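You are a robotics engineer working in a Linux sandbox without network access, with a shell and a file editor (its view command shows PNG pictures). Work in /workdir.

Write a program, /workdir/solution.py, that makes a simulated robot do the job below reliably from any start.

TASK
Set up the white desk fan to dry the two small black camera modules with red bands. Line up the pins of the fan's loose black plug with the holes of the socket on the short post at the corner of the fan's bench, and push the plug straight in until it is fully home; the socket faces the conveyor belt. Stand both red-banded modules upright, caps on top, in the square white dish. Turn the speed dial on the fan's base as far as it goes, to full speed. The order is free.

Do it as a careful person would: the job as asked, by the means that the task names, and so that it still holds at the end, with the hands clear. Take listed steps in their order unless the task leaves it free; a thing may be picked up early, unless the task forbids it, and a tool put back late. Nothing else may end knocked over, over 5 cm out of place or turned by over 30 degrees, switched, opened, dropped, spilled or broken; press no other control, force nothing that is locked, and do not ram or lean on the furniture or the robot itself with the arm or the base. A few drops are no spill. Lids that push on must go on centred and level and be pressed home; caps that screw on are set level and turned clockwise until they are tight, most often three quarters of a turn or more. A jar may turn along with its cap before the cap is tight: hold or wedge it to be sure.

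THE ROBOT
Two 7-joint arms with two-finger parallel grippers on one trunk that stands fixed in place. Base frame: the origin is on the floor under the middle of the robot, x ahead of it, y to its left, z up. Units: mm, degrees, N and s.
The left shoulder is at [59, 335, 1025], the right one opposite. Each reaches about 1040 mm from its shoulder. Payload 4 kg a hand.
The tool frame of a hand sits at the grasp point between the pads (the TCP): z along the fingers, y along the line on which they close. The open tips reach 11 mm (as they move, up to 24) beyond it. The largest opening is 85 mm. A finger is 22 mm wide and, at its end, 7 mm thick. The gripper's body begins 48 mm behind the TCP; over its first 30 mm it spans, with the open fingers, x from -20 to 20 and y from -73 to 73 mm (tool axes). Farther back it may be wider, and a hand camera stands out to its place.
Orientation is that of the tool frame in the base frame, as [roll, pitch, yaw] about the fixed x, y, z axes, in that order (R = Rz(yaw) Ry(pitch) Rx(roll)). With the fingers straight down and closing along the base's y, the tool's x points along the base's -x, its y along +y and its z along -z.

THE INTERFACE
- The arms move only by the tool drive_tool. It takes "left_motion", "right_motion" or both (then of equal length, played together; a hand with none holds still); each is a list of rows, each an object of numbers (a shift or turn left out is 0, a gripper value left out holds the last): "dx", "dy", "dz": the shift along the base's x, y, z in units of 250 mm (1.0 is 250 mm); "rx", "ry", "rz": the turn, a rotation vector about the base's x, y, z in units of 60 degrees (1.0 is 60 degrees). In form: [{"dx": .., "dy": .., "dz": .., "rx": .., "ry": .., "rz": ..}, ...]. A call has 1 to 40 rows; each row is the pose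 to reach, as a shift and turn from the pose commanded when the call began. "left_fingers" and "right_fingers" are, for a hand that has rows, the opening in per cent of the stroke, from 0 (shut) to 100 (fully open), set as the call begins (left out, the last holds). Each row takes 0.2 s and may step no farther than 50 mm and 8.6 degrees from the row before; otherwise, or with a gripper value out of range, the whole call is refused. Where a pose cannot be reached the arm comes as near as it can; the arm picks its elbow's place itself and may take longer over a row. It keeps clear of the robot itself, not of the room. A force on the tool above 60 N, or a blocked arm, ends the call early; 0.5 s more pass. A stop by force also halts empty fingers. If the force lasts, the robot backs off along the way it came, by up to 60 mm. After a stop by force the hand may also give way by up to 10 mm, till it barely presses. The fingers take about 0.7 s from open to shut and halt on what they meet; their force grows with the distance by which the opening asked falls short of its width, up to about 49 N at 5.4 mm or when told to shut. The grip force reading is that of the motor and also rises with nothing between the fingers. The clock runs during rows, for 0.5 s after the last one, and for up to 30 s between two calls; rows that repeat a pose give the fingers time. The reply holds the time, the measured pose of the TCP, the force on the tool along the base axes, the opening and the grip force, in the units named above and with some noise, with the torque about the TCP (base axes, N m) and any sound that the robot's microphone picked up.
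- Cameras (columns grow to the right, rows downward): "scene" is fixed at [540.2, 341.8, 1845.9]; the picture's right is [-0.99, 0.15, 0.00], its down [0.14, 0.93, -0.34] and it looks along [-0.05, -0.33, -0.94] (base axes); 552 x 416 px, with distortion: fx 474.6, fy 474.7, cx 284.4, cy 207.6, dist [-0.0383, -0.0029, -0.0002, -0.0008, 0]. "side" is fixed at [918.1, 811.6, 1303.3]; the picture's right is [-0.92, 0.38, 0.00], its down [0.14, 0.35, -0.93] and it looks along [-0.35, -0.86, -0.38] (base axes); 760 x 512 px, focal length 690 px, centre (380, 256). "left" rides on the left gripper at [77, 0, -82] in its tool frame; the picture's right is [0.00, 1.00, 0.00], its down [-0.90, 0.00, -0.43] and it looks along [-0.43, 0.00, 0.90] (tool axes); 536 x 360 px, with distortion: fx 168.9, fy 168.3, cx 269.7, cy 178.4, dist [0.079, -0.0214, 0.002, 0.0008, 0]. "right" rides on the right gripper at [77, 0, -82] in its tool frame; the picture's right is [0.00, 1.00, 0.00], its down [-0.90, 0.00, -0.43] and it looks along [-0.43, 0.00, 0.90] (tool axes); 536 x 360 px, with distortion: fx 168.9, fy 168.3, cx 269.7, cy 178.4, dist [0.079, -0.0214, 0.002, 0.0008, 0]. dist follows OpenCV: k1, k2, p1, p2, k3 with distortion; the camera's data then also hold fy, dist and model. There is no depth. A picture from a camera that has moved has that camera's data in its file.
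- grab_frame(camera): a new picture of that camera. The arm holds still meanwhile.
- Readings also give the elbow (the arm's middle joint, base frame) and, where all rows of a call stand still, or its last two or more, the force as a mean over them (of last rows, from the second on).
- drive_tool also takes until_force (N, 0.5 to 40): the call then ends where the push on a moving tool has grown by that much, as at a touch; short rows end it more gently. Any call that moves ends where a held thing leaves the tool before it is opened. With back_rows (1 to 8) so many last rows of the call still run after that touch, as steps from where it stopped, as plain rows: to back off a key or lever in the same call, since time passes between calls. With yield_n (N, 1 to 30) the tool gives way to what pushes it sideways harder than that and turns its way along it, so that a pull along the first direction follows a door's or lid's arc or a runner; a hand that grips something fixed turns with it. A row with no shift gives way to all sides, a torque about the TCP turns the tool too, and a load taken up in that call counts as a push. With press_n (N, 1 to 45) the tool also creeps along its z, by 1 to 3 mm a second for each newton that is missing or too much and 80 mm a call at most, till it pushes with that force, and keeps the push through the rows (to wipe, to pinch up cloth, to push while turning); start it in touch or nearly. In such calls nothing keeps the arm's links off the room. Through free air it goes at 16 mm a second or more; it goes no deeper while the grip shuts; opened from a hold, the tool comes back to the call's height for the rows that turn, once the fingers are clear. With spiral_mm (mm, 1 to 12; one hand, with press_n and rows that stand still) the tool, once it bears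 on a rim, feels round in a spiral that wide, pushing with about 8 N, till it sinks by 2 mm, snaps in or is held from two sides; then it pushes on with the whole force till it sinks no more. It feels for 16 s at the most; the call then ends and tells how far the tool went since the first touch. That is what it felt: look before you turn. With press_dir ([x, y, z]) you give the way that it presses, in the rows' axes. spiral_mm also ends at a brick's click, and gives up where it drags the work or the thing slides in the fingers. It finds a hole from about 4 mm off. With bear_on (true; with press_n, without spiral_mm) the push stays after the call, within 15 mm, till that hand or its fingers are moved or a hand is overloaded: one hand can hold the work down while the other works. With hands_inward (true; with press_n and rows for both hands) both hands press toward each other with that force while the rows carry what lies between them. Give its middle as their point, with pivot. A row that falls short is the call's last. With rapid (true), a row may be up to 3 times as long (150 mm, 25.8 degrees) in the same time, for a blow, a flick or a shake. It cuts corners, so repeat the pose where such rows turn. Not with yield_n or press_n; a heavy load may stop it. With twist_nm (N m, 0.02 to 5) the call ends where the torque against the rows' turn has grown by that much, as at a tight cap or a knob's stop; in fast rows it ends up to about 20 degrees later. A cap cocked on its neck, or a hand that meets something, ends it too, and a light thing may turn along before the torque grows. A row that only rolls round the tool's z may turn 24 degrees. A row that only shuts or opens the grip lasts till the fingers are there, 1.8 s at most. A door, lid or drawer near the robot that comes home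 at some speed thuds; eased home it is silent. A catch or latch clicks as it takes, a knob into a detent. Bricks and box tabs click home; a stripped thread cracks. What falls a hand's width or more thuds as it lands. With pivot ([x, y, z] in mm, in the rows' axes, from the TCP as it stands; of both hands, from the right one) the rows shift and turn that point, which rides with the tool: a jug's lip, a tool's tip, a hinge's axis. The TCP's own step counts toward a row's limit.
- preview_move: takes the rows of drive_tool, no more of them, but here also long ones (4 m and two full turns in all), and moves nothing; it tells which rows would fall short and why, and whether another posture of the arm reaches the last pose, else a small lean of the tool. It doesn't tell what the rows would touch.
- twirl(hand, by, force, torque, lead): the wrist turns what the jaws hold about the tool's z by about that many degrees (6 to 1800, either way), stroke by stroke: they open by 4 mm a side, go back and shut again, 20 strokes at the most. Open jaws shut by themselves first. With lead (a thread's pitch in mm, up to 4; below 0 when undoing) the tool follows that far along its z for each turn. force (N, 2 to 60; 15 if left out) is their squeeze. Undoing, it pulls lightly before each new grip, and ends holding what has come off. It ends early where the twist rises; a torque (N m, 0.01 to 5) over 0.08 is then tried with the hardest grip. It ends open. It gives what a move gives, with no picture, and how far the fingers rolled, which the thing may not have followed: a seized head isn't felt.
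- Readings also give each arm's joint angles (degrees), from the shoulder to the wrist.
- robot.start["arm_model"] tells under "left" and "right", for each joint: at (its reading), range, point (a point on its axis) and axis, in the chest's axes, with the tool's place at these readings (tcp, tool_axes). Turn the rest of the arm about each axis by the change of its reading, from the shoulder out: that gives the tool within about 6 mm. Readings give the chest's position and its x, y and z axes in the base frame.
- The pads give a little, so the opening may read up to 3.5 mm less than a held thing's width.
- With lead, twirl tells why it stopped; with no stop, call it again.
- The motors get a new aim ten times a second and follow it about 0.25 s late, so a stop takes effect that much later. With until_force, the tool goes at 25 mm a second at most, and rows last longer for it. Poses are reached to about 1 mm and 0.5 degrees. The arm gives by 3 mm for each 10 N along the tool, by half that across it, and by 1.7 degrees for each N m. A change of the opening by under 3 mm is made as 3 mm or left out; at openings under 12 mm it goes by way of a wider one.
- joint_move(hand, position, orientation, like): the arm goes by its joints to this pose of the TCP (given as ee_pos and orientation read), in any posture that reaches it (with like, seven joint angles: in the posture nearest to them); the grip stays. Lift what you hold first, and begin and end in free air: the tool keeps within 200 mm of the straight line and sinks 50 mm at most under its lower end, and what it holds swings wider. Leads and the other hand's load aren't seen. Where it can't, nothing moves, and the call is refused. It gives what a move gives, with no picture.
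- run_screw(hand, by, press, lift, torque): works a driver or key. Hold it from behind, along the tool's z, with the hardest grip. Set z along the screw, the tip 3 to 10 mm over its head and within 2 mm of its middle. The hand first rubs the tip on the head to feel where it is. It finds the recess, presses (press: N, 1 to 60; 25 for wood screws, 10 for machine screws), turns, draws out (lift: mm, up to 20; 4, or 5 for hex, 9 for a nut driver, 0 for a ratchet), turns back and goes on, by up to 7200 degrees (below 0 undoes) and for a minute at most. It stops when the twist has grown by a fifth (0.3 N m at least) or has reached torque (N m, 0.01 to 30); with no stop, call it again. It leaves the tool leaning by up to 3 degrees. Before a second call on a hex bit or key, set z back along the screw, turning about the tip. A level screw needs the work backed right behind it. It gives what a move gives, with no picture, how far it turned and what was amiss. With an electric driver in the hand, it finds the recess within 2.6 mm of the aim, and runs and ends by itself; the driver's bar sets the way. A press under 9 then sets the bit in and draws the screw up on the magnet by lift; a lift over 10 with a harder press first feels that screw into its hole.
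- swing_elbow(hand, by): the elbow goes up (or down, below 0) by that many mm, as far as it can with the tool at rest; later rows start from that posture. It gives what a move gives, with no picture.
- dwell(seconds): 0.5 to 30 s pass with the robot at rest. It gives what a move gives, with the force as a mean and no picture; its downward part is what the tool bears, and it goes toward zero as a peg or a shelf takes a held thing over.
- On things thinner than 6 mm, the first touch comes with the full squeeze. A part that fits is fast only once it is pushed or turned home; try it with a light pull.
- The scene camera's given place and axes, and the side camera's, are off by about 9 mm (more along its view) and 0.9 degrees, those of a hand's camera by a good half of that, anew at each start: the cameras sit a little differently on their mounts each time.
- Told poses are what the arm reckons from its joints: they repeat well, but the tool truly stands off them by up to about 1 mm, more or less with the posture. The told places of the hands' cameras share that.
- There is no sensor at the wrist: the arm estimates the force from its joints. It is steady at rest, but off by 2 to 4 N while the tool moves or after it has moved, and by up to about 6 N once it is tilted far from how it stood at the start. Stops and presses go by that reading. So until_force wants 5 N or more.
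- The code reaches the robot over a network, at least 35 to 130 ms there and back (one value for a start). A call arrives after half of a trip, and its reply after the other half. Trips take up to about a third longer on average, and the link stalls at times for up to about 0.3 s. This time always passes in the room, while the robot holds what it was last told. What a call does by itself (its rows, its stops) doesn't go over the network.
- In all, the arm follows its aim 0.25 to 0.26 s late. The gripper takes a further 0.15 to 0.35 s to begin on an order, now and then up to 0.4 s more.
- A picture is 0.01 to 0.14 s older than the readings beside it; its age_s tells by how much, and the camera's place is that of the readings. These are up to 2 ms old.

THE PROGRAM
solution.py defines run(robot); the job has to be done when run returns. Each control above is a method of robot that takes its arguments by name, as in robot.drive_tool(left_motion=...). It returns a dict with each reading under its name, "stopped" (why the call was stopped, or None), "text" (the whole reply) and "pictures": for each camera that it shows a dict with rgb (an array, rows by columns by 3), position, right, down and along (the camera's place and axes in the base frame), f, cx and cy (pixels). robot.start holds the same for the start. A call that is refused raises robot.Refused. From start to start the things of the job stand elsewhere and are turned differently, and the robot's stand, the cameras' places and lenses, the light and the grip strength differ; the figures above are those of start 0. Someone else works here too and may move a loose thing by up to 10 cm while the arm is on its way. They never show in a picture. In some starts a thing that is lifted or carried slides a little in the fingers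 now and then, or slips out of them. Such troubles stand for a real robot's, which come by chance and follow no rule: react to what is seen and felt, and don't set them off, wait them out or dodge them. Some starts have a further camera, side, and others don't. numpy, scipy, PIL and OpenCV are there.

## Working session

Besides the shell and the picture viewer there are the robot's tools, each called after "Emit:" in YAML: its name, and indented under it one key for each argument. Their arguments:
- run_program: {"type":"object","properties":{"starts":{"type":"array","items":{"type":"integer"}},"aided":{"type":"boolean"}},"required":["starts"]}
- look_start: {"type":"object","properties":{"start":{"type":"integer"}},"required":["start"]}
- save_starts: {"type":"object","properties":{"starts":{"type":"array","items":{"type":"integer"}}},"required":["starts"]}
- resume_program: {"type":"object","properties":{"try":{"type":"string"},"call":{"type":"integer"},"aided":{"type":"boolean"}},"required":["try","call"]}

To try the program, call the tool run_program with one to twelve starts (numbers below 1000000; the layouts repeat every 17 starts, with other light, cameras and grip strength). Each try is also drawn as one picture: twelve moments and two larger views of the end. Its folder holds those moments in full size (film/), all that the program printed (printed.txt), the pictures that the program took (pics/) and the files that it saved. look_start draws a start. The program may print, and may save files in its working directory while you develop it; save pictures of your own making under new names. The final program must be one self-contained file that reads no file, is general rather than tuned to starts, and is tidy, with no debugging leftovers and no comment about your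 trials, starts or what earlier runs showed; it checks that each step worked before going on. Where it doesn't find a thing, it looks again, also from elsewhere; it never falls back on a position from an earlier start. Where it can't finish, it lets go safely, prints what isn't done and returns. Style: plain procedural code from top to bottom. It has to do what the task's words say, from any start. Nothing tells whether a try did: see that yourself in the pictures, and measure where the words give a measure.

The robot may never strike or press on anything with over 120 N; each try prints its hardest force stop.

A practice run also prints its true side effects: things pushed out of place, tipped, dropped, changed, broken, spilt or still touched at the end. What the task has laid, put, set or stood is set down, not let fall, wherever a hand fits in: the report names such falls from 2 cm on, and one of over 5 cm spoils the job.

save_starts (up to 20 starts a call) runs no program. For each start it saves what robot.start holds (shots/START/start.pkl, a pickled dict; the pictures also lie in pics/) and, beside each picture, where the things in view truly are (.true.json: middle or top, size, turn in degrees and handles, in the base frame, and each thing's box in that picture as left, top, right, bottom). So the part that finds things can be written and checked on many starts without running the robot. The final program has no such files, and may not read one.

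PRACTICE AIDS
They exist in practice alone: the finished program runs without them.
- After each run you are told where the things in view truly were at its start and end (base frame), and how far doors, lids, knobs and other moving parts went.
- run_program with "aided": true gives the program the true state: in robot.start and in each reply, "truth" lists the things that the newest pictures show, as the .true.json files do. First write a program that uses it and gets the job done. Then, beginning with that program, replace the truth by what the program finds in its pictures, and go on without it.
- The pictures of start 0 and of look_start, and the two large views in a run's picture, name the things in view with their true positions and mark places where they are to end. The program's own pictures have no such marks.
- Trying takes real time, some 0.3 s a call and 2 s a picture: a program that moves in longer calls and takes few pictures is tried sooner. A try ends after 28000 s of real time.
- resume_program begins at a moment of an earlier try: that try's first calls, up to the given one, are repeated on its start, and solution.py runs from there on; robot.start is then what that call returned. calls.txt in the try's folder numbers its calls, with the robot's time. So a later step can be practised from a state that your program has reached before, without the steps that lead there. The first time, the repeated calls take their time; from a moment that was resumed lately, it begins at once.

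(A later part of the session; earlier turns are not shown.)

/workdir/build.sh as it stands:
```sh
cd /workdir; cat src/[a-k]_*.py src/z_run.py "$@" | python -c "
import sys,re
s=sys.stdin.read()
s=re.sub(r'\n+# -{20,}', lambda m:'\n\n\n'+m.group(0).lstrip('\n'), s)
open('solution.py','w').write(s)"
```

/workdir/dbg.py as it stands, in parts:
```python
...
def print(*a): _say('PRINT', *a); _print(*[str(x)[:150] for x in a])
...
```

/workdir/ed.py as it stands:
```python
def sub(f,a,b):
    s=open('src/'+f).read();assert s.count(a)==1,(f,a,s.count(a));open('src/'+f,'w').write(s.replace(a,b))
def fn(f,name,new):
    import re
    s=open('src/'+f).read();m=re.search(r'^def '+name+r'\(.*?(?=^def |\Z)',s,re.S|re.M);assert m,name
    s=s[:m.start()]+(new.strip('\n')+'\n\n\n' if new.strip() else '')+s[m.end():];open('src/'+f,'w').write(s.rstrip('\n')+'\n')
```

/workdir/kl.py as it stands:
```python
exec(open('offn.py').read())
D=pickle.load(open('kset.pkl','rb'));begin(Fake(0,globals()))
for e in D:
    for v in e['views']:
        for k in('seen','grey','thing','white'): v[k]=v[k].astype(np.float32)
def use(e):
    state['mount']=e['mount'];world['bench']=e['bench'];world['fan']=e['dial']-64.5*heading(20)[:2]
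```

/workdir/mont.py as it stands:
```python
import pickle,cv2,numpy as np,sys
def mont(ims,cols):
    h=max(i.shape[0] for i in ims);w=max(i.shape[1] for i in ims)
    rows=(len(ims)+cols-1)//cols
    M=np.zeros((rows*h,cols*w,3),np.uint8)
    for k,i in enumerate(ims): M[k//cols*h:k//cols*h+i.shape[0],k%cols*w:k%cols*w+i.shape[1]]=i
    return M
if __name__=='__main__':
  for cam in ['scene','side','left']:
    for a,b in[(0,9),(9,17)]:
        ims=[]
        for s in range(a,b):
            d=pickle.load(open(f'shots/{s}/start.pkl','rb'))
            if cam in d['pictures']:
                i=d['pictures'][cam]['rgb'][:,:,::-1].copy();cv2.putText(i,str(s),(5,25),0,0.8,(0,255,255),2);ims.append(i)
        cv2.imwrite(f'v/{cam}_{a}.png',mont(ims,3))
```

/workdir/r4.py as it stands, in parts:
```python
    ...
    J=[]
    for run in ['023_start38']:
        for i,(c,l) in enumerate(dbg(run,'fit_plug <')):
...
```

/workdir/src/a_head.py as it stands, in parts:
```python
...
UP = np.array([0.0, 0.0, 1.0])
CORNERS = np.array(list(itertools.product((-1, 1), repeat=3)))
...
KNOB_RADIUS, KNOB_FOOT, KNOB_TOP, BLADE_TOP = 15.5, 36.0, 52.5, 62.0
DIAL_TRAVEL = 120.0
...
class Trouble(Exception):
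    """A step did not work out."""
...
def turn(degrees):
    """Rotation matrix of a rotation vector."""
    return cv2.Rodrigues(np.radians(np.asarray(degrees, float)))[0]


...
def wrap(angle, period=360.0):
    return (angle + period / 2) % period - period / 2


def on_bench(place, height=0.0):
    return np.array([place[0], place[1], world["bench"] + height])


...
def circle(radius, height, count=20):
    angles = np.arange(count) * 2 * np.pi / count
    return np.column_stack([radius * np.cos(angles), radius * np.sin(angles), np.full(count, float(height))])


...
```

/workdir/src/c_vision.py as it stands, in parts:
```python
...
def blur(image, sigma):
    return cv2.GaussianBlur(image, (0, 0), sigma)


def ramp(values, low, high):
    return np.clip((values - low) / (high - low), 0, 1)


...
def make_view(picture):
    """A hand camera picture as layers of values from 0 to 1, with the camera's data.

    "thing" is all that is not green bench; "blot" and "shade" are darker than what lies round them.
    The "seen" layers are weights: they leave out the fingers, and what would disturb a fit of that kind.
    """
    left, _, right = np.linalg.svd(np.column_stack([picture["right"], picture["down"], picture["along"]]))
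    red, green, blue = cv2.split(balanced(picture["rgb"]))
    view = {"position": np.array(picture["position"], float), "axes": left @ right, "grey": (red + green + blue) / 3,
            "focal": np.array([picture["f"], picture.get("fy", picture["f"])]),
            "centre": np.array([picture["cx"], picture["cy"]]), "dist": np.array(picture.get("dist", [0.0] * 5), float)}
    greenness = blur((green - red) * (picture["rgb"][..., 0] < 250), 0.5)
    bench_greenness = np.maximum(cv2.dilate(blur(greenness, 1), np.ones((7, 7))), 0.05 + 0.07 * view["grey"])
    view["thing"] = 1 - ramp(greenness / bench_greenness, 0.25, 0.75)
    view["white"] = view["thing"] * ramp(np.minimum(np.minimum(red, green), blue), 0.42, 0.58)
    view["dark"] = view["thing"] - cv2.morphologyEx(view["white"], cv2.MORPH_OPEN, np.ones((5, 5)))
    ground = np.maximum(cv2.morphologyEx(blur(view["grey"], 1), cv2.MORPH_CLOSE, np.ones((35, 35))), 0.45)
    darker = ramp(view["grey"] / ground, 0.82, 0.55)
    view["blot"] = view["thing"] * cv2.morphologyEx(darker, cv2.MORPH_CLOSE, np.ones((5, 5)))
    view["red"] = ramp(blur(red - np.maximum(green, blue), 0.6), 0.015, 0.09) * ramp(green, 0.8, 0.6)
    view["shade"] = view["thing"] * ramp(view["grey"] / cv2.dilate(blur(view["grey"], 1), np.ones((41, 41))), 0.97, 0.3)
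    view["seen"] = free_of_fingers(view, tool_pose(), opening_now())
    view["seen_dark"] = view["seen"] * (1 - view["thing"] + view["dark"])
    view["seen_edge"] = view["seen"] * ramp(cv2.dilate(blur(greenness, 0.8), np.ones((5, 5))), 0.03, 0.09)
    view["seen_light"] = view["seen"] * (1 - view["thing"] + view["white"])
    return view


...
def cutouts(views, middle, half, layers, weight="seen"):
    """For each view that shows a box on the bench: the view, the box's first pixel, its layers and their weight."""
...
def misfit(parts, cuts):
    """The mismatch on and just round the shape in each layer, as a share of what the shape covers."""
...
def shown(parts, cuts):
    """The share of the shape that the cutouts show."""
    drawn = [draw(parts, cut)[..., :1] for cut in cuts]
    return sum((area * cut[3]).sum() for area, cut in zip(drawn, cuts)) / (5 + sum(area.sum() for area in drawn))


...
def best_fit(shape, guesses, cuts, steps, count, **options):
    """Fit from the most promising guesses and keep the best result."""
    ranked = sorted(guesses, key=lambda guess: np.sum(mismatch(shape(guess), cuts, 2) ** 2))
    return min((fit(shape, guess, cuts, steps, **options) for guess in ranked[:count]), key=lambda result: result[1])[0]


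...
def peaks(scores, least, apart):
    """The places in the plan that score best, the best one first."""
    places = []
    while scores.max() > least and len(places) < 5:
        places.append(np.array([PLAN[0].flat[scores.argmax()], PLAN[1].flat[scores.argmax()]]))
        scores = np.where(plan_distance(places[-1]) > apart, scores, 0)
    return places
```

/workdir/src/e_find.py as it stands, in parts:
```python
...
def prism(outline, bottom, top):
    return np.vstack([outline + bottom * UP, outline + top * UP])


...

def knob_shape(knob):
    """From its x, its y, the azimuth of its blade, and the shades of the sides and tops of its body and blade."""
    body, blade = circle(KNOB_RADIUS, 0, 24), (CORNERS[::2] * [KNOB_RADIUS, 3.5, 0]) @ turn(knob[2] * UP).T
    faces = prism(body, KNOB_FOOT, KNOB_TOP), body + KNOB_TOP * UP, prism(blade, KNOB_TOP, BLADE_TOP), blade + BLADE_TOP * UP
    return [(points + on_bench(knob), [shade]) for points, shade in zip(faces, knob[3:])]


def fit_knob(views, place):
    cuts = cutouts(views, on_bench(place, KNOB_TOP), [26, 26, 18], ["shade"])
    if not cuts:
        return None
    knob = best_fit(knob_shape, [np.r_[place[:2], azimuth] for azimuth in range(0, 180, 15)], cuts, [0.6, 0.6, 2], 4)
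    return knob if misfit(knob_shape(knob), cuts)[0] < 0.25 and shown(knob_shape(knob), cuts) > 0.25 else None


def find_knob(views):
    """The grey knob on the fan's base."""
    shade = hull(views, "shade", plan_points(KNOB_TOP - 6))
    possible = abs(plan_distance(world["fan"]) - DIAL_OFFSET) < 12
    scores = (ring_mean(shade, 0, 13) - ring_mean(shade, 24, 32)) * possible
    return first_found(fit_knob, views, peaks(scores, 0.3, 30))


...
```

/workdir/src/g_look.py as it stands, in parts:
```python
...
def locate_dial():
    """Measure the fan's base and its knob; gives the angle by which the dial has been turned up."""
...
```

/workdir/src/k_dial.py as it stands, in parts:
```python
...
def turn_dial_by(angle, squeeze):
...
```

```bash
cd /workdir && python - <<'E'
from ed import sub, fn
fn('e_find.py','knob_shape','''
def knob_shape(knob):
    """From its x, its y, the azimuth of its blade, and the shades of the sides and tops of its body and blade."""
    body, blade = circle(KNOB_RADIUS, 0, 24), (CORNERS[::2] * [KNOB_RADIUS, 3.5, 0]) @ turn(knob[2] * UP).T
    faces = [prism(body, KNOB_FOOT, KNOB_TOP), body + KNOB_TOP * UP,
             prism(blade, KNOB_TOP, BLADE_TOP), blade + BLADE_TOP * UP]
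    return [(points + on_bench(knob), [shade]) for points, shade in zip(faces, knob[3:])]
''')
fn('e_find.py','fit_knob','''
def fit_knob(views, place):
    """The first round fixes where the knob is, the second how it is turned."""
    knob = place
    for count in (1, 4):
        cuts = cutouts(views, on_bench(knob, KNOB_TOP), [26, 26, 18], ["shade"])
        if not cuts:
            return None
        shades = np.mean([np.percentile(cut[2], 90) for cut in cuts]) * np.array([1, 0.65, 1, 0.5])
        guesses = [np.r_[knob[:2], azimuth, shades] for azimuth in range(0, 180, 15)]
        knob = best_fit(knob_shape, guesses, cuts, [0.6, 0.6, 2] + [0.03] * 4, count, sigmas=(2, 0.7))
    matches = misfit(knob_shape(knob), cuts)[0] < 0.14 and shown(knob_shape(knob), cuts) > 0.25
    return knob if matches and knob[3] > 0.15 else None
''')
sub('e_find.py','peaks(scores, 0.3, 30))','peaks(scores, 0.12, 30))')
sub('c_vision.py','''    view["shade"] = view["thing"] * ramp(view["grey"] / cv2.dilate(blur(view["grey"], 1), np.ones((41, 41))), 0.97, 0.3)
''','''    brightest = cv2.dilate(blur(view["grey"], 1), np.ones((41, 41)))
    view["shade"] = view["thing"] * ramp(view["grey"] / brightest, 0.97, 0.3)
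''')
E
cat > t3.py <<'E'
exec(open('kl.py').read())
R=[];rng=np.random.default_rng(0)
part=int(sys.argv[1]);t=time.time()
for e in D[part::2]:
    if e['run']=='023_start38' and e['g'][0]>100: continue
    use(e)
    for v in e['views']: v['shade']=v["thing"] * ramp(v["grey"] / cv2.dilate(blur(v["grey"], 1), np.ones((41, 41))), 0.97, 0.3)
    k=find_knob(e['views']) if len(e['g'])==2 else fit_knob(e['views'],e['dial']+rng.normal(size=2))
    if k is None: print('NONE',e['run'],e['g']);continue
    cuts = cutouts(e['views'], on_bench(k, KNOB_TOP), [26, 26, 18], ["shade"])
    R.append(np.r_[len(e['g']),e['turned'],k[:2]-e['dial'],wrap(20-e['turned']-k[2],180),k[3:],misfit(knob_shape(k), cuts)[0]])
    if len(e['g'])==2 and (abs(R[-1][4])>7): print(e['run'],e['g'],R[-1])
R=np.array(R);print(time.time()-t)
for n,tu in((2,0),(2,120),(1,0)):
    r=R[(R[:,0]==n)&(R[:,1]==tu)]
    if len(r): print(n,tu,len(r));print(np.percentile(r[:,2:],[0,50,100],axis=0))
E
python t3.py 0 > o0.txt & python t3.py 1 > o1.txt; wait; cat o0.txt o1.txt
```

```text
48.63617515563965
2 0 68
[[-2.82 -2.93 -4.88  0.39  0.2   0.56 -0.06  0.03]
 [-0.08 -0.68  1.85  0.75  0.63  0.82  0.43  0.04]
 [ 1.58  1.48  6.25  0.86  0.77  0.93  0.58  0.08]]
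1 0 53
[[-2.14 -2.78 -4.14  0.51  0.44  0.67  0.08  0.02]
 [-0.27 -0.34  0.35  0.72  0.63  0.83  0.38  0.03]
 [ 1.48  2.26 11.14  0.86  0.79  0.96  0.55  0.04]]
66.00390386581421
2 0 67
[[-1.8  -1.77 -6.69  0.35  0.19  0.52 -0.11  0.02]
 [-0.28 -0.33 -1.2   0.72  0.61  0.83  0.38  0.03]
 [ 1.59  1.29  4.15  0.85  0.76  0.95  0.5   0.07]]
2 120 53
[[-2.78 -1.75 -4.    0.52  0.23  0.64  0.06  0.03]
 [-0.83  0.13 -1.68  0.72  0.51  0.84  0.38  0.04]
 [ 1.16  2.16  1.    0.84  0.6   0.94  0.48  0.06]]
```

```bash
cd /workdir && python - <<'E'
from ed import sub, fn
fn('k_dial.py','turn_dial','''
def turn_dial():
    """The strokes go a little beyond the stop, where the lightly shut fingers slide on the knob."""
    turned = locate_dial()
    for squeeze in (3, 4, 6):
        remaining = DIAL_TRAVEL if turned < 10 else max(DIAL_TRAVEL - turned, 0)
        turn_dial_by(remaining + 9, squeeze)
        turned = locate_dial()
        if turned > DIAL_TRAVEL - 7:
            return
    raise Trouble("the dial stands short of its stop")
''')
E
bash build.sh dbg.py; rm kset.pkl; df -h /workdir | tail -1
```

```text
/dev/vda        252G  4.3G   77G   6% /
```

Emit:
save_starts:
  starts: [200,201,202,203,204,205,206,207,208,209,210,211,212,213,214,215,216,217,218,219]

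```text
shots/200: start.pkl, pics/000_scene.true.json, pics/000_right.true.json, pics/000_left.true.json, pics/000_side.true.json
shots/201: start.pkl, pics/000_scene.true.json, pics/000_right.true.json, pics/000_left.true.json, pics/000_side.true.json
shots/202: start.pkl, pics/000_scene.true.json, pics/000_right.true.json, pics/000_left.true.json, pics/000_side.true.json
shots/203: start.pkl, pics/000_scene.true.json, pics/000_right.true.json, pics/000_left.true.json, pics/000_side.true.json
shots/204: start.pkl, pics/000_scene.true.json, pics/000_right.true.json, pics/000_left.true.json, pics/000_side.true.json
shots/205: start.pkl, pics/000_scene.true.json, pics/000_right.true.json, pics/000_left.true.json, pics/000_side.true.json
shots/206: start.pkl, pics/000_scene.true.json, pics/000_right.true.json, pics/000_left.true.json, pics/000_side.true.json
shots/207: start.pkl, pics/000_scene.true.json, pics/000_right.true.json, pics/000_left.true.json, pics/000_side.true.json
shots/208: start.pkl, pics/000_scene.true.json, pics/000_right.true.json, pics/000_left.true.json, pics/000_side.true.json
shots/209: start.pkl, pics/000_scene.true.json, pics/000_right.true.json, pics/000_left.true.json, pics/000_side.true.json
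shots/210: start.pkl, pics/000_scene.true.json, pics/000_right.true.json, pics/000_left.true.json, pics/000_side.true.json
shots/211: start.pkl, pics/000_scene.true.json, pics/000_right.true.json, pics/000_left.true.json, pics/000_side.true.json
shots/212: start.pkl, pics/000_scene.true.json, pics/000_right.true.json, pics/000_left.true.json, pics/000_side.true.json
shots/213: start.pkl, pics/000_scene.true.json, pics/000_right.true.json, pics/000_left.true.json, pics/000_side.true.json
shots/214: start.pkl, pics/000_scene.true.json, pics/000_right.true.json, pics/000_left.true.json, pics/000_side.true.json
shots/215: start.pkl, pics/000_scene.true.json, pics/000_right.true.json, pics/000_left.true.json, pics/000_side.true.json
shots/216: start.pkl, pics/000_scene.true.json, pics/000_right.true.json, pics/000_left.true.json, pics/000_side.true.json
shots/217: start.pkl, pics/000_scene.true.json, pics/000_right.true.json, pics/000_left.true.json, pics/000_side.true.json
shots/218: start.pkl, pics/000_scene.true.json, pics/000_right.true.json, pics/000_left.true.json, pics/000_side.true.json
shots/219: start.pkl, pics/000_scene.true.json, pics/000_right.true.json, pics/000_left.true.json, pics/000_side.true.json
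```

Emit:
save_starts:
  starts: [220,221,222,223,224,225,226,227,228,229,230,231,232,233,234,235,236,237,238,239]

```text
shots/220: start.pkl, pics/000_scene.true.json, pics/000_right.true.json, pics/000_left.true.json, pics/000_side.true.json
shots/221: start.pkl, pics/000_scene.true.json, pics/000_right.true.json, pics/000_left.true.json, pics/000_side.true.json
shots/222: start.pkl, pics/000_scene.true.json, pics/000_right.true.json, pics/000_left.true.json, pics/000_side.true.json
shots/223: start.pkl, pics/000_scene.true.json, pics/000_right.true.json, pics/000_left.true.json, pics/000_side.true.json
shots/224: start.pkl, pics/000_scene.true.json, pics/000_right.true.json, pics/000_left.true.json, pics/000_side.true.json
shots/225: start.pkl, pics/000_scene.true.json, pics/000_right.true.json, pics/000_left.true.json, pics/000_side.true.json
shots/226: start.pkl, pics/000_scene.true.json, pics/000_right.true.json, pics/000_left.true.json, pics/000_side.true.json
shots/227: start.pkl, pics/000_scene.true.json, pics/000_right.true.json, pics/000_left.true.json, pics/000_side.true.json
shots/228: start.pkl, pics/000_scene.true.json, pics/000_right.true.json, pics/000_left.true.json, pics/000_side.true.json
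shots/229: start.pkl, pics/000_scene.true.json, pics/000_right.true.json, pics/000_left.true.json, pics/000_side.true.json
shots/230: start.pkl, pics/000_scene.true.json, pics/000_right.true.json, pics/000_left.true.json, pics/000_side.true.json
shots/231: start.pkl, pics/000_scene.true.json, pics/000_right.true.json, pics/000_left.true.json, pics/000_side.true.json
shots/232: start.pkl, pics/000_scene.true.json, pics/000_right.true.json, pics/000_left.true.json, pics/000_side.true.json
shots/233: start.pkl, pics/000_scene.true.json, pics/000_right.true.json, pics/000_left.true.json, pics/000_side.true.json
shots/234: start.pkl, pics/000_scene.true.json, pics/000_right.true.json, pics/000_left.true.json, pics/000_side.true.json
shots/235: start.pkl, pics/000_scene.true.json, pics/000_right.true.json, pics/000_left.true.json, pics/000_side.true.json
shots/236: start.pkl, pics/000_scene.true.json, pics/000_right.true.json, pics/000_left.true.json, pics/000_side.true.json
shots/237: start.pkl, pics/000_scene.true.json, pics/000_right.true.json, pics/000_left.true.json, pics/000_side.true.json
shots/238: start.pkl, pics/000_scene.true.json, pics/000_right.true.json, pics/000_left.true.json, pics/000_side.true.json
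shots/239: start.pkl, pics/000_scene.true.json, pics/000_right.true.json, pics/000_left.true.json, pics/000_side.true.json
```

Emit:
save_starts:
  starts: [240,241,242,243,244,245,246,247,248,249,250,251,252,253,254,255,256,257,258,259]

```text
shots/240: start.pkl, pics/000_scene.true.json, pics/000_right.true.json, pics/000_left.true.json, pics/000_side.true.json
shots/241: start.pkl, pics/000_scene.true.json, pics/000_right.true.json, pics/000_left.true.json, pics/000_side.true.json
shots/242: start.pkl, pics/000_scene.true.json, pics/000_right.true.json, pics/000_left.true.json, pics/000_side.true.json
shots/243: start.pkl, pics/000_scene.true.json, pics/000_right.true.json, pics/000_left.true.json, pics/000_side.true.json
shots/244: start.pkl, pics/000_scene.true.json, pics/000_right.true.json, pics/000_left.true.json, pics/000_side.true.json
shots/245: start.pkl, pics/000_scene.true.json, pics/000_right.true.json, pics/000_left.true.json, pics/000_side.true.json
shots/246: start.pkl, pics/000_scene.true.json, pics/000_right.true.json, pics/000_left.true.json, pics/000_side.true.json
shots/247: start.pkl, pics/000_scene.true.json, pics/000_right.true.json, pics/000_left.true.json, pics/000_side.true.json
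shots/248: start.pkl, pics/000_scene.true.json, pics/000_right.true.json, pics/000_left.true.json, pics/000_side.true.json
shots/249: start.pkl, pics/000_scene.true.json, pics/000_right.true.json, pics/000_left.true.json, pics/000_side.true.json
shots/250: start.pkl, pics/000_scene.true.json, pics/000_right.true.json, pics/000_left.true.json, pics/000_side.true.json
shots/251: start.pkl, pics/000_scene.true.json, pics/000_right.true.json, pics/000_left.true.json, pics/000_side.true.json
shots/252: start.pkl, pics/000_scene.true.json, pics/000_right.true.json, pics/000_left.true.json, pics/000_side.true.json
shots/253: start.pkl, pics/000_scene.true.json, pics/000_right.true.json, pics/000_left.true.json, pics/000_side.true.json
shots/254: start.pkl, pics/000_scene.true.json, pics/000_right.true.json, pics/000_left.true.json, pics/000_side.true.json
shots/255: start.pkl, pics/000_scene.true.json, pics/000_right.true.json, pics/000_left.true.json, pics/000_side.true.json
shots/256: start.pkl, pics/000_scene.true.json, pics/000_right.true.json, pics/000_left.true.json, pics/000_side.true.json
shots/257: start.pkl, pics/000_scene.true.json, pics/000_right.true.json, pics/000_left.true.json, pics/000_side.true.json
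shots/258: start.pkl, pics/000_scene.true.json, pics/000_right.true.json, pics/000_left.true.json, pics/000_side.true.json
shots/259: start.pkl, pics/000_scene.true.json, pics/000_right.true.json, pics/000_left.true.json, pics/000_side.true.json
```

Emit:
save_starts:
  starts: [260,261,262,263,264,265,266,267,268,269,270,271,272,273,274,275,276,277,278,279]

```text
shots/260: start.pkl, pics/000_scene.true.json, pics/000_right.true.json, pics/000_left.true.json, pics/000_side.true.json
shots/261: start.pkl, pics/000_scene.true.json, pics/000_right.true.json, pics/000_left.true.json, pics/000_side.true.json
shots/262: start.pkl, pics/000_scene.true.json, pics/000_right.true.json, pics/000_left.true.json, pics/000_side.true.json
shots/263: start.pkl, pics/000_scene.true.json, pics/000_right.true.json, pics/000_left.true.json, pics/000_side.true.json
shots/264: start.pkl, pics/000_scene.true.json, pics/000_right.true.json, pics/000_left.true.json, pics/000_side.true.json
shots/265: start.pkl, pics/000_scene.true.json, pics/000_right.true.json, pics/000_left.true.json, pics/000_side.true.json
shots/266: start.pkl, pics/000_scene.true.json, pics/000_right.true.json, pics/000_left.true.json, pics/000_side.true.json
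shots/267: start.pkl, pics/000_scene.true.json, pics/000_right.true.json, pics/000_left.true.json, pics/000_side.true.json
shots/268: start.pkl, pics/000_scene.true.json, pics/000_right.true.json, pics/000_left.true.json, pics/000_side.true.json
shots/269: start.pkl, pics/000_scene.true.json, pics/000_right.true.json, pics/000_left.true.json, pics/000_side.true.json
shots/270: start.pkl, pics/000_scene.true.json, pics/000_right.true.json, pics/000_left.true.json, pics/000_side.true.json
shots/271: start.pkl, pics/000_scene.true.json, pics/000_right.true.json, pics/000_left.true.json, pics/000_side.true.json
shots/272: start.pkl, pics/000_scene.true.json, pics/000_right.true.json, pics/000_left.true.json, pics/000_side.true.json
shots/273: start.pkl, pics/000_scene.true.json, pics/000_right.true.json, pics/000_left.true.json, pics/000_side.true.json
shots/274: start.pkl, pics/000_scene.true.json, pics/000_right.true.json, pics/000_left.true.json, pics/000_side.true.json
shots/275: start.pkl, pics/000_scene.true.json, pics/000_right.true.json, pics/000_left.true.json, pics/000_side.true.json
shots/276: start.pkl, pics/000_scene.true.json, pics/000_right.true.json, pics/000_left.true.json, pics/000_side.true.json
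shots/277: start.pkl, pics/000_scene.true.json, pics/000_right.true.json, pics/000_left.true.json, pics/000_side.true.json
shots/278: start.pkl, pics/000_scene.true.json, pics/000_right.true.json, pics/000_left.true.json, pics/000_side.true.json
shots/279: start.pkl, pics/000_scene.true.json, pics/000_right.true.json, pics/000_left.true.json, pics/000_side.true.json
```

Emit:
save_starts:
  starts: [280,281,282,283,284,285,286,287,288,289,290,291,292,293,294,295,296,297,298,299]

```text
shots/280: start.pkl, pics/000_scene.true.json, pics/000_right.true.json, pics/000_left.true.json, pics/000_side.true.json
shots/281: start.pkl, pics/000_scene.true.json, pics/000_right.true.json, pics/000_left.true.json, pics/000_side.true.json
shots/282: start.pkl, pics/000_scene.true.json, pics/000_right.true.json, pics/000_left.true.json, pics/000_side.true.json
shots/283: start.pkl, pics/000_scene.true.json, pics/000_right.true.json, pics/000_left.true.json, pics/000_side.true.json
shots/284: start.pkl, pics/000_scene.true.json, pics/000_right.true.json, pics/000_left.true.json, pics/000_side.true.json
shots/285: start.pkl, pics/000_scene.true.json, pics/000_right.true.json, pics/000_left.true.json, pics/000_side.true.json
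shots/286: start.pkl, pics/000_scene.true.json, pics/000_right.true.json, pics/000_left.true.json, pics/000_side.true.json
shots/287: start.pkl, pics/000_scene.true.json, pics/000_right.true.json, pics/000_left.true.json, pics/000_side.true.json
shots/288: start.pkl, pics/000_scene.true.json, pics/000_right.true.json, pics/000_left.true.json, pics/000_side.true.json
shots/289: start.pkl, pics/000_scene.true.json, pics/000_right.true.json, pics/000_left.true.json, pics/000_side.true.json
shots/290: start.pkl, pics/000_scene.true.json, pics/000_right.true.json, pics/000_left.true.json, pics/000_side.true.json
shots/291: start.pkl, pics/000_scene.true.json, pics/000_right.true.json, pics/000_left.true.json, pics/000_side.true.json
shots/292: start.pkl, pics/000_scene.true.json, pics/000_right.true.json, pics/000_left.true.json, pics/000_side.true.json
shots/293: start.pkl, pics/000_scene.true.json, pics/000_right.true.json, pics/000_left.true.json, pics/000_side.true.json
shots/294: start.pkl, pics/000_scene.true.json, pics/000_right.true.json, pics/000_left.true.json, pics/000_side.true.json
shots/295: start.pkl, pics/000_scene.true.json, pics/000_right.true.json, pics/000_left.true.json, pics/000_side.true.json
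shots/296: start.pkl, pics/000_scene.true.json, pics/000_right.true.json, pics/000_left.true.json, pics/000_side.true.json
shots/297: start.pkl, pics/000_scene.true.json, pics/000_right.true.json, pics/000_left.true.json, pics/000_side.true.json
shots/298: start.pkl, pics/000_scene.true.json, pics/000_right.true.json, pics/000_left.true.json, pics/000_side.true.json
shots/299: start.pkl, pics/000_scene.true.json, pics/000_right.true.json, pics/000_left.true.json, pics/000_side.true.json
```

Emit:
save_starts:
  starts: [300,301,302,303,304,305,306,307,308,309,310,311,312,313,314,315,316,317,318,319]

```text
shots/300: start.pkl, pics/000_scene.true.json, pics/000_right.true.json, pics/000_left.true.json, pics/000_side.true.json
shots/301: start.pkl, pics/000_scene.true.json, pics/000_right.true.json, pics/000_left.true.json, pics/000_side.true.json
shots/302: start.pkl, pics/000_scene.true.json, pics/000_right.true.json, pics/000_left.true.json, pics/000_side.true.json
shots/303: start.pkl, pics/000_scene.true.json, pics/000_right.true.json, pics/000_left.true.json, pics/000_side.true.json
shots/304: start.pkl, pics/000_scene.true.json, pics/000_right.true.json, pics/000_left.true.json, pics/000_side.true.json
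shots/305: start.pkl, pics/000_scene.true.json, pics/000_right.true.json, pics/000_left.true.json, pics/000_side.true.json
shots/306: start.pkl, pics/000_scene.true.json, pics/000_right.true.json, pics/000_left.true.json, pics/000_side.true.json
shots/307: start.pkl, pics/000_scene.true.json, pics/000_right.true.json, pics/000_left.true.json, pics/000_side.true.json
shots/308: start.pkl, pics/000_scene.true.json, pics/000_right.true.json, pics/000_left.true.json, pics/000_side.true.json
shots/309: start.pkl, pics/000_scene.true.json, pics/000_right.true.json, pics/000_left.true.json, pics/000_side.true.json
shots/310: start.pkl, pics/000_scene.true.json, pics/000_right.true.json, pics/000_left.true.json, pics/000_side.true.json
shots/311: start.pkl, pics/000_scene.true.json, pics/000_right.true.json, pics/000_left.true.json, pics/000_side.true.json
shots/312: start.pkl, pics/000_scene.true.json, pics/000_right.true.json, pics/000_left.true.json, pics/000_side.true.json
shots/313: start.pkl, pics/000_scene.true.json, pics/000_right.true.json, pics/000_left.true.json, pics/000_side.true.json
shots/314: start.pkl, pics/000_scene.true.json, pics/000_right.true.json, pics/000_left.true.json, pics/000_side.true.json
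shots/315: start.pkl, pics/000_scene.true.json, pics/000_right.true.json, pics/000_left.true.json, pics/000_side.true.json
shots/316: start.pkl, pics/000_scene.true.json, pics/000_right.true.json, pics/000_left.true.json, pics/000_side.true.json
shots/317: start.pkl, pics/000_scene.true.json, pics/000_right.true.json, pics/000_left.true.json, pics/000_side.true.json
shots/318: start.pkl, pics/000_scene.true.json, pics/000_right.true.json, pics/000_left.true.json, pics/000_side.true.json
shots/319: start.pkl, pics/000_scene.true.json, pics/000_right.true.json, pics/000_left.true.json, pics/000_side.true.json
```

Emit:
save_starts:
  starts: [320,321,322,323,324,325,326,327,328,329,330,331,332,333,334,335,336,337,338,339]

```text
shots/320: start.pkl, pics/000_scene.true.json, pics/000_right.true.json, pics/000_left.true.json, pics/000_side.true.json
shots/321: start.pkl, pics/000_scene.true.json, pics/000_right.true.json, pics/000_left.true.json, pics/000_side.true.json
shots/322: start.pkl, pics/000_scene.true.json, pics/000_right.true.json, pics/000_left.true.json, pics/000_side.true.json
shots/323: start.pkl, pics/000_scene.true.json, pics/000_right.true.json, pics/000_left.true.json, pics/000_side.true.json
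shots/324: start.pkl, pics/000_scene.true.json, pics/000_right.true.json, pics/000_left.true.json, pics/000_side.true.json
shots/325: start.pkl, pics/000_scene.true.json, pics/000_right.true.json, pics/000_left.true.json, pics/000_side.true.json
shots/326: start.pkl, pics/000_scene.true.json, pics/000_right.true.json, pics/000_left.true.json, pics/000_side.true.json
shots/327: start.pkl, pics/000_scene.true.json, pics/000_right.true.json, pics/000_left.true.json, pics/000_side.true.json
shots/328: start.pkl, pics/000_scene.true.json, pics/000_right.true.json, pics/000_left.true.json, pics/000_side.true.json
shots/329: start.pkl, pics/000_scene.true.json, pics/000_right.true.json, pics/000_left.true.json, pics/000_side.true.json
shots/330: start.pkl, pics/000_scene.true.json, pics/000_right.true.json, pics/000_left.true.json, pics/000_side.true.json
shots/331: start.pkl, pics/000_scene.true.json, pics/000_right.true.json, pics/000_left.true.json, pics/000_side.true.json
shots/332: start.pkl, pics/000_scene.true.json, pics/000_right.true.json, pics/000_left.true.json, pics/000_side.true.json
shots/333: start.pkl, pics/000_scene.true.json, pics/000_right.true.json, pics/000_left.true.json, pics/000_side.true.json
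shots/334: start.pkl, pics/000_scene.true.json, pics/000_right.true.json, pics/000_left.true.json, pics/000_side.true.json
shots/335: start.pkl, pics/000_scene.true.json, pics/000_right.true.json, pics/000_left.true.json, pics/000_side.true.json
shots/336: start.pkl, pics/000_scene.true.json, pics/000_right.true.json, pics/000_left.true.json, pics/000_side.true.json
shots/337: start.pkl, pics/000_scene.true.json, pics/000_right.true.json, pics/000_left.true.json, pics/000_side.true.json
shots/338: start.pkl, pics/000_scene.true.json, pics/000_right.true.json, pics/000_left.true.json, pics/000_side.true.json
shots/339: start.pkl, pics/000_scene.true.json, pics/000_right.true.json, pics/000_left.true.json, pics/000_side.true.json
```

Emit:
save_starts:
  starts: [340,341,342,343,344,345,346,347,348,349,350,351,352,353,354,355,356,357,358,359]

```text
shots/340: start.pkl, pics/000_scene.true.json, pics/000_right.true.json, pics/000_left.true.json, pics/000_side.true.json
shots/341: start.pkl, pics/000_scene.true.json, pics/000_right.true.json, pics/000_left.true.json, pics/000_side.true.json
shots/342: start.pkl, pics/000_scene.true.json, pics/000_right.true.json, pics/000_left.true.json, pics/000_side.true.json
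shots/343: start.pkl, pics/000_scene.true.json, pics/000_right.true.json, pics/000_left.true.json, pics/000_side.true.json
shots/344: start.pkl, pics/000_scene.true.json, pics/000_right.true.json, pics/000_left.true.json, pics/000_side.true.json
shots/345: start.pkl, pics/000_scene.true.json, pics/000_right.true.json, pics/000_left.true.json, pics/000_side.true.json
shots/346: start.pkl, pics/000_scene.true.json, pics/000_right.true.json, pics/000_left.true.json, pics/000_side.true.json
shots/347: start.pkl, pics/000_scene.true.json, pics/000_right.true.json, pics/000_left.true.json, pics/000_side.true.json
shots/348: start.pkl, pics/000_scene.true.json, pics/000_right.true.json, pics/000_left.true.json, pics/000_side.true.json
shots/349: start.pkl, pics/000_scene.true.json, pics/000_right.true.json, pics/000_left.true.json, pics/000_side.true.json
shots/350: start.pkl, pics/000_scene.true.json, pics/000_right.true.json, pics/000_left.true.json, pics/000_side.true.json
shots/351: start.pkl, pics/000_scene.true.json, pics/000_right.true.json, pics/000_left.true.json, pics/000_side.true.json
shots/352: start.pkl, pics/000_scene.true.json, pics/000_right.true.json, pics/000_left.true.json, pics/000_side.true.json
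shots/353: start.pkl, pics/000_scene.true.json, pics/000_right.true.json, pics/000_left.true.json, pics/000_side.true.json
shots/354: start.pkl, pics/000_scene.true.json, pics/000_right.true.json, pics/000_left.true.json, pics/000_side.true.json
shots/355: start.pkl, pics/000_scene.true.json, pics/000_right.true.json, pics/000_left.true.json, pics/000_side.true.json
shots/356: start.pkl, pics/000_scene.true.json, pics/000_right.true.json, pics/000_left.true.json, pics/000_side.true.json
shots/357: start.pkl, pics/000_scene.true.json, pics/000_right.true.json, pics/000_left.true.json, pics/000_side.true.json
shots/358: start.pkl, pics/000_scene.true.json, pics/000_right.true.json, pics/000_left.true.json, pics/000_side.true.json
shots/359: start.pkl, pics/000_scene.true.json, pics/000_right.true.json, pics/000_left.true.json, pics/000_side.true.json
```

```bash
cd /workdir && cat > ext.py <<'E'
import glob,cv2,numpy as np,json
from mont import mont
np.set_printoptions(precision=2,suppress=True,linewidth=170)
F={int(f.split('/')[1]):f for f in glob.glob('shots/*/pics/000_left.png') if int(f.split('/')[1])>=200}
T={int(f.split('/')[1].split('start')[1]):f for f in sorted(glob.glob('runs/0[1-3]*/pics/000_left.png'))}
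def stats(f):
    i=cv2.imread(f)[...,::-1].astype(np.float32)
    body=i[325:355,225:310]          # gripper body
    m=body.reshape(-1,3).mean(0);g=i.mean(2)
    noise=np.std((g-cv2.GaussianBlur(g,(0,0),1.5))[330:355,235:300])
    e=g[225:300,130:230];gx=np.hypot(cv2.Sobel(e,-1,1,0),cv2.Sobel(e,-1,0,1));gb=cv2.GaussianBlur(e,(0,0),1.5);gy=np.hypot(cv2.Sobel(gb,-1,1,0),cv2.Sobel(gb,-1,0,1))
    green=(i[...,1]>1.15*i[...,0]);bench=np.median(i[green],axis=0) if green.sum()>100 else np.zeros(3)
    return np.array([m[1],m[0]/m[1],m[2]/m[1],noise,np.percentile(gx,99)/np.percentile(gy,99),(i.min(2)>250).mean(),bench[1],np.percentile(i[...,1],99)])
S={s:stats(f) for s,f in F.items()};U={s:stats(f) for s,f in T.items()}
A=np.array(list(S.values()));ks=np.array(list(S));B=np.array(list(U.values()))
for j,n in enumerate('body r/g b/g noise sharp sat bench p99'.split()):
    o=np.argsort(A[:,j]);print(n,'tried',B[:,j].min().round(2),B[:,j].max().round(2),'105:',U[105][j].round(2),'low',[(int(ks[k]),round(float(A[k,j]),2)) for k in o[:4]],'high',[(int(ks[k]),round(float(A[k,j]),2)) for k in o[::-1][:4]])
sel=[]
for j in range(8):
    o=np.argsort(A[:,j]);sel+=[ks[o[0]],ks[o[-1]],ks[o[1]],ks[o[-2]]]
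sel=list(dict.fromkeys(sel))[:24];ims=[]
for s in sel+[105]:
    i=cv2.resize(cv2.imread(F.get(s) or T[s]),None,fx=.48,fy=.48,interpolation=cv2.INTER_AREA);cv2.putText(i,f'{s} ({s%17})',(3,16),0,.6,(0,255,255),2);ims.append(i)
cv2.imwrite('v/c.png',mont(ims,5))
E
python ext.py
```

```text
body tried 16.88 109.48 105: 39.48 low [(277, 15.2), (209, 17.24), (305, 17.82), (266, 18.69)] high [(329, 123.85), (244, 115.49), (353, 114.09), (234, 110.6)]
r/g tried 0.89 1.23 105: 0.94 low [(318, 0.85), (307, 0.88), (294, 0.88), (219, 0.91)] high [(231, 1.28), (239, 1.23), (290, 1.23), (228, 1.22)]
b/g tried 0.81 1.03 105: 0.97 low [(335, 0.77), (236, 0.8), (255, 0.8), (285, 0.82)] high [(280, 1.03), (318, 1.03), (299, 1.02), (286, 1.02)]
noise tried 0.54 26.92 105: 0.71 low [(327, 0.49), (276, 0.49), (206, 0.5), (217, 0.5)] high [(244, 27.54), (329, 26.04), (290, 25.35), (298, 25.26)]
sharp tried 1.56 2.1 105: 2.03 low [(237, 1.47), (330, 1.47), (236, 1.5), (243, 1.51)] high [(249, 2.35), (263, 2.23), (264, 2.21), (357, 2.21)]
sat tried 0.0 0.04 105: 0.04 low [(308, 0.0), (251, 0.0), (239, 0.0), (331, 0.0)] high [(299, 0.1), (203, 0.04), (283, 0.03), (272, 0.03)]
bench tried 62.0 127.0 105: 127.0 low [(231, 62.0), (209, 63.0), (357, 64.0), (239, 64.0)] high [(299, 146.0), (203, 138.0), (354, 128.0), (275, 108.0)]
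p99 tried 207.0 255.0 105: 255.0 low [(231, 188.0), (239, 190.0), (209, 197.0), (342, 198.0)] high [(241, 255.0), (226, 255.0), (216, 255.0), (232, 255.0)]
```

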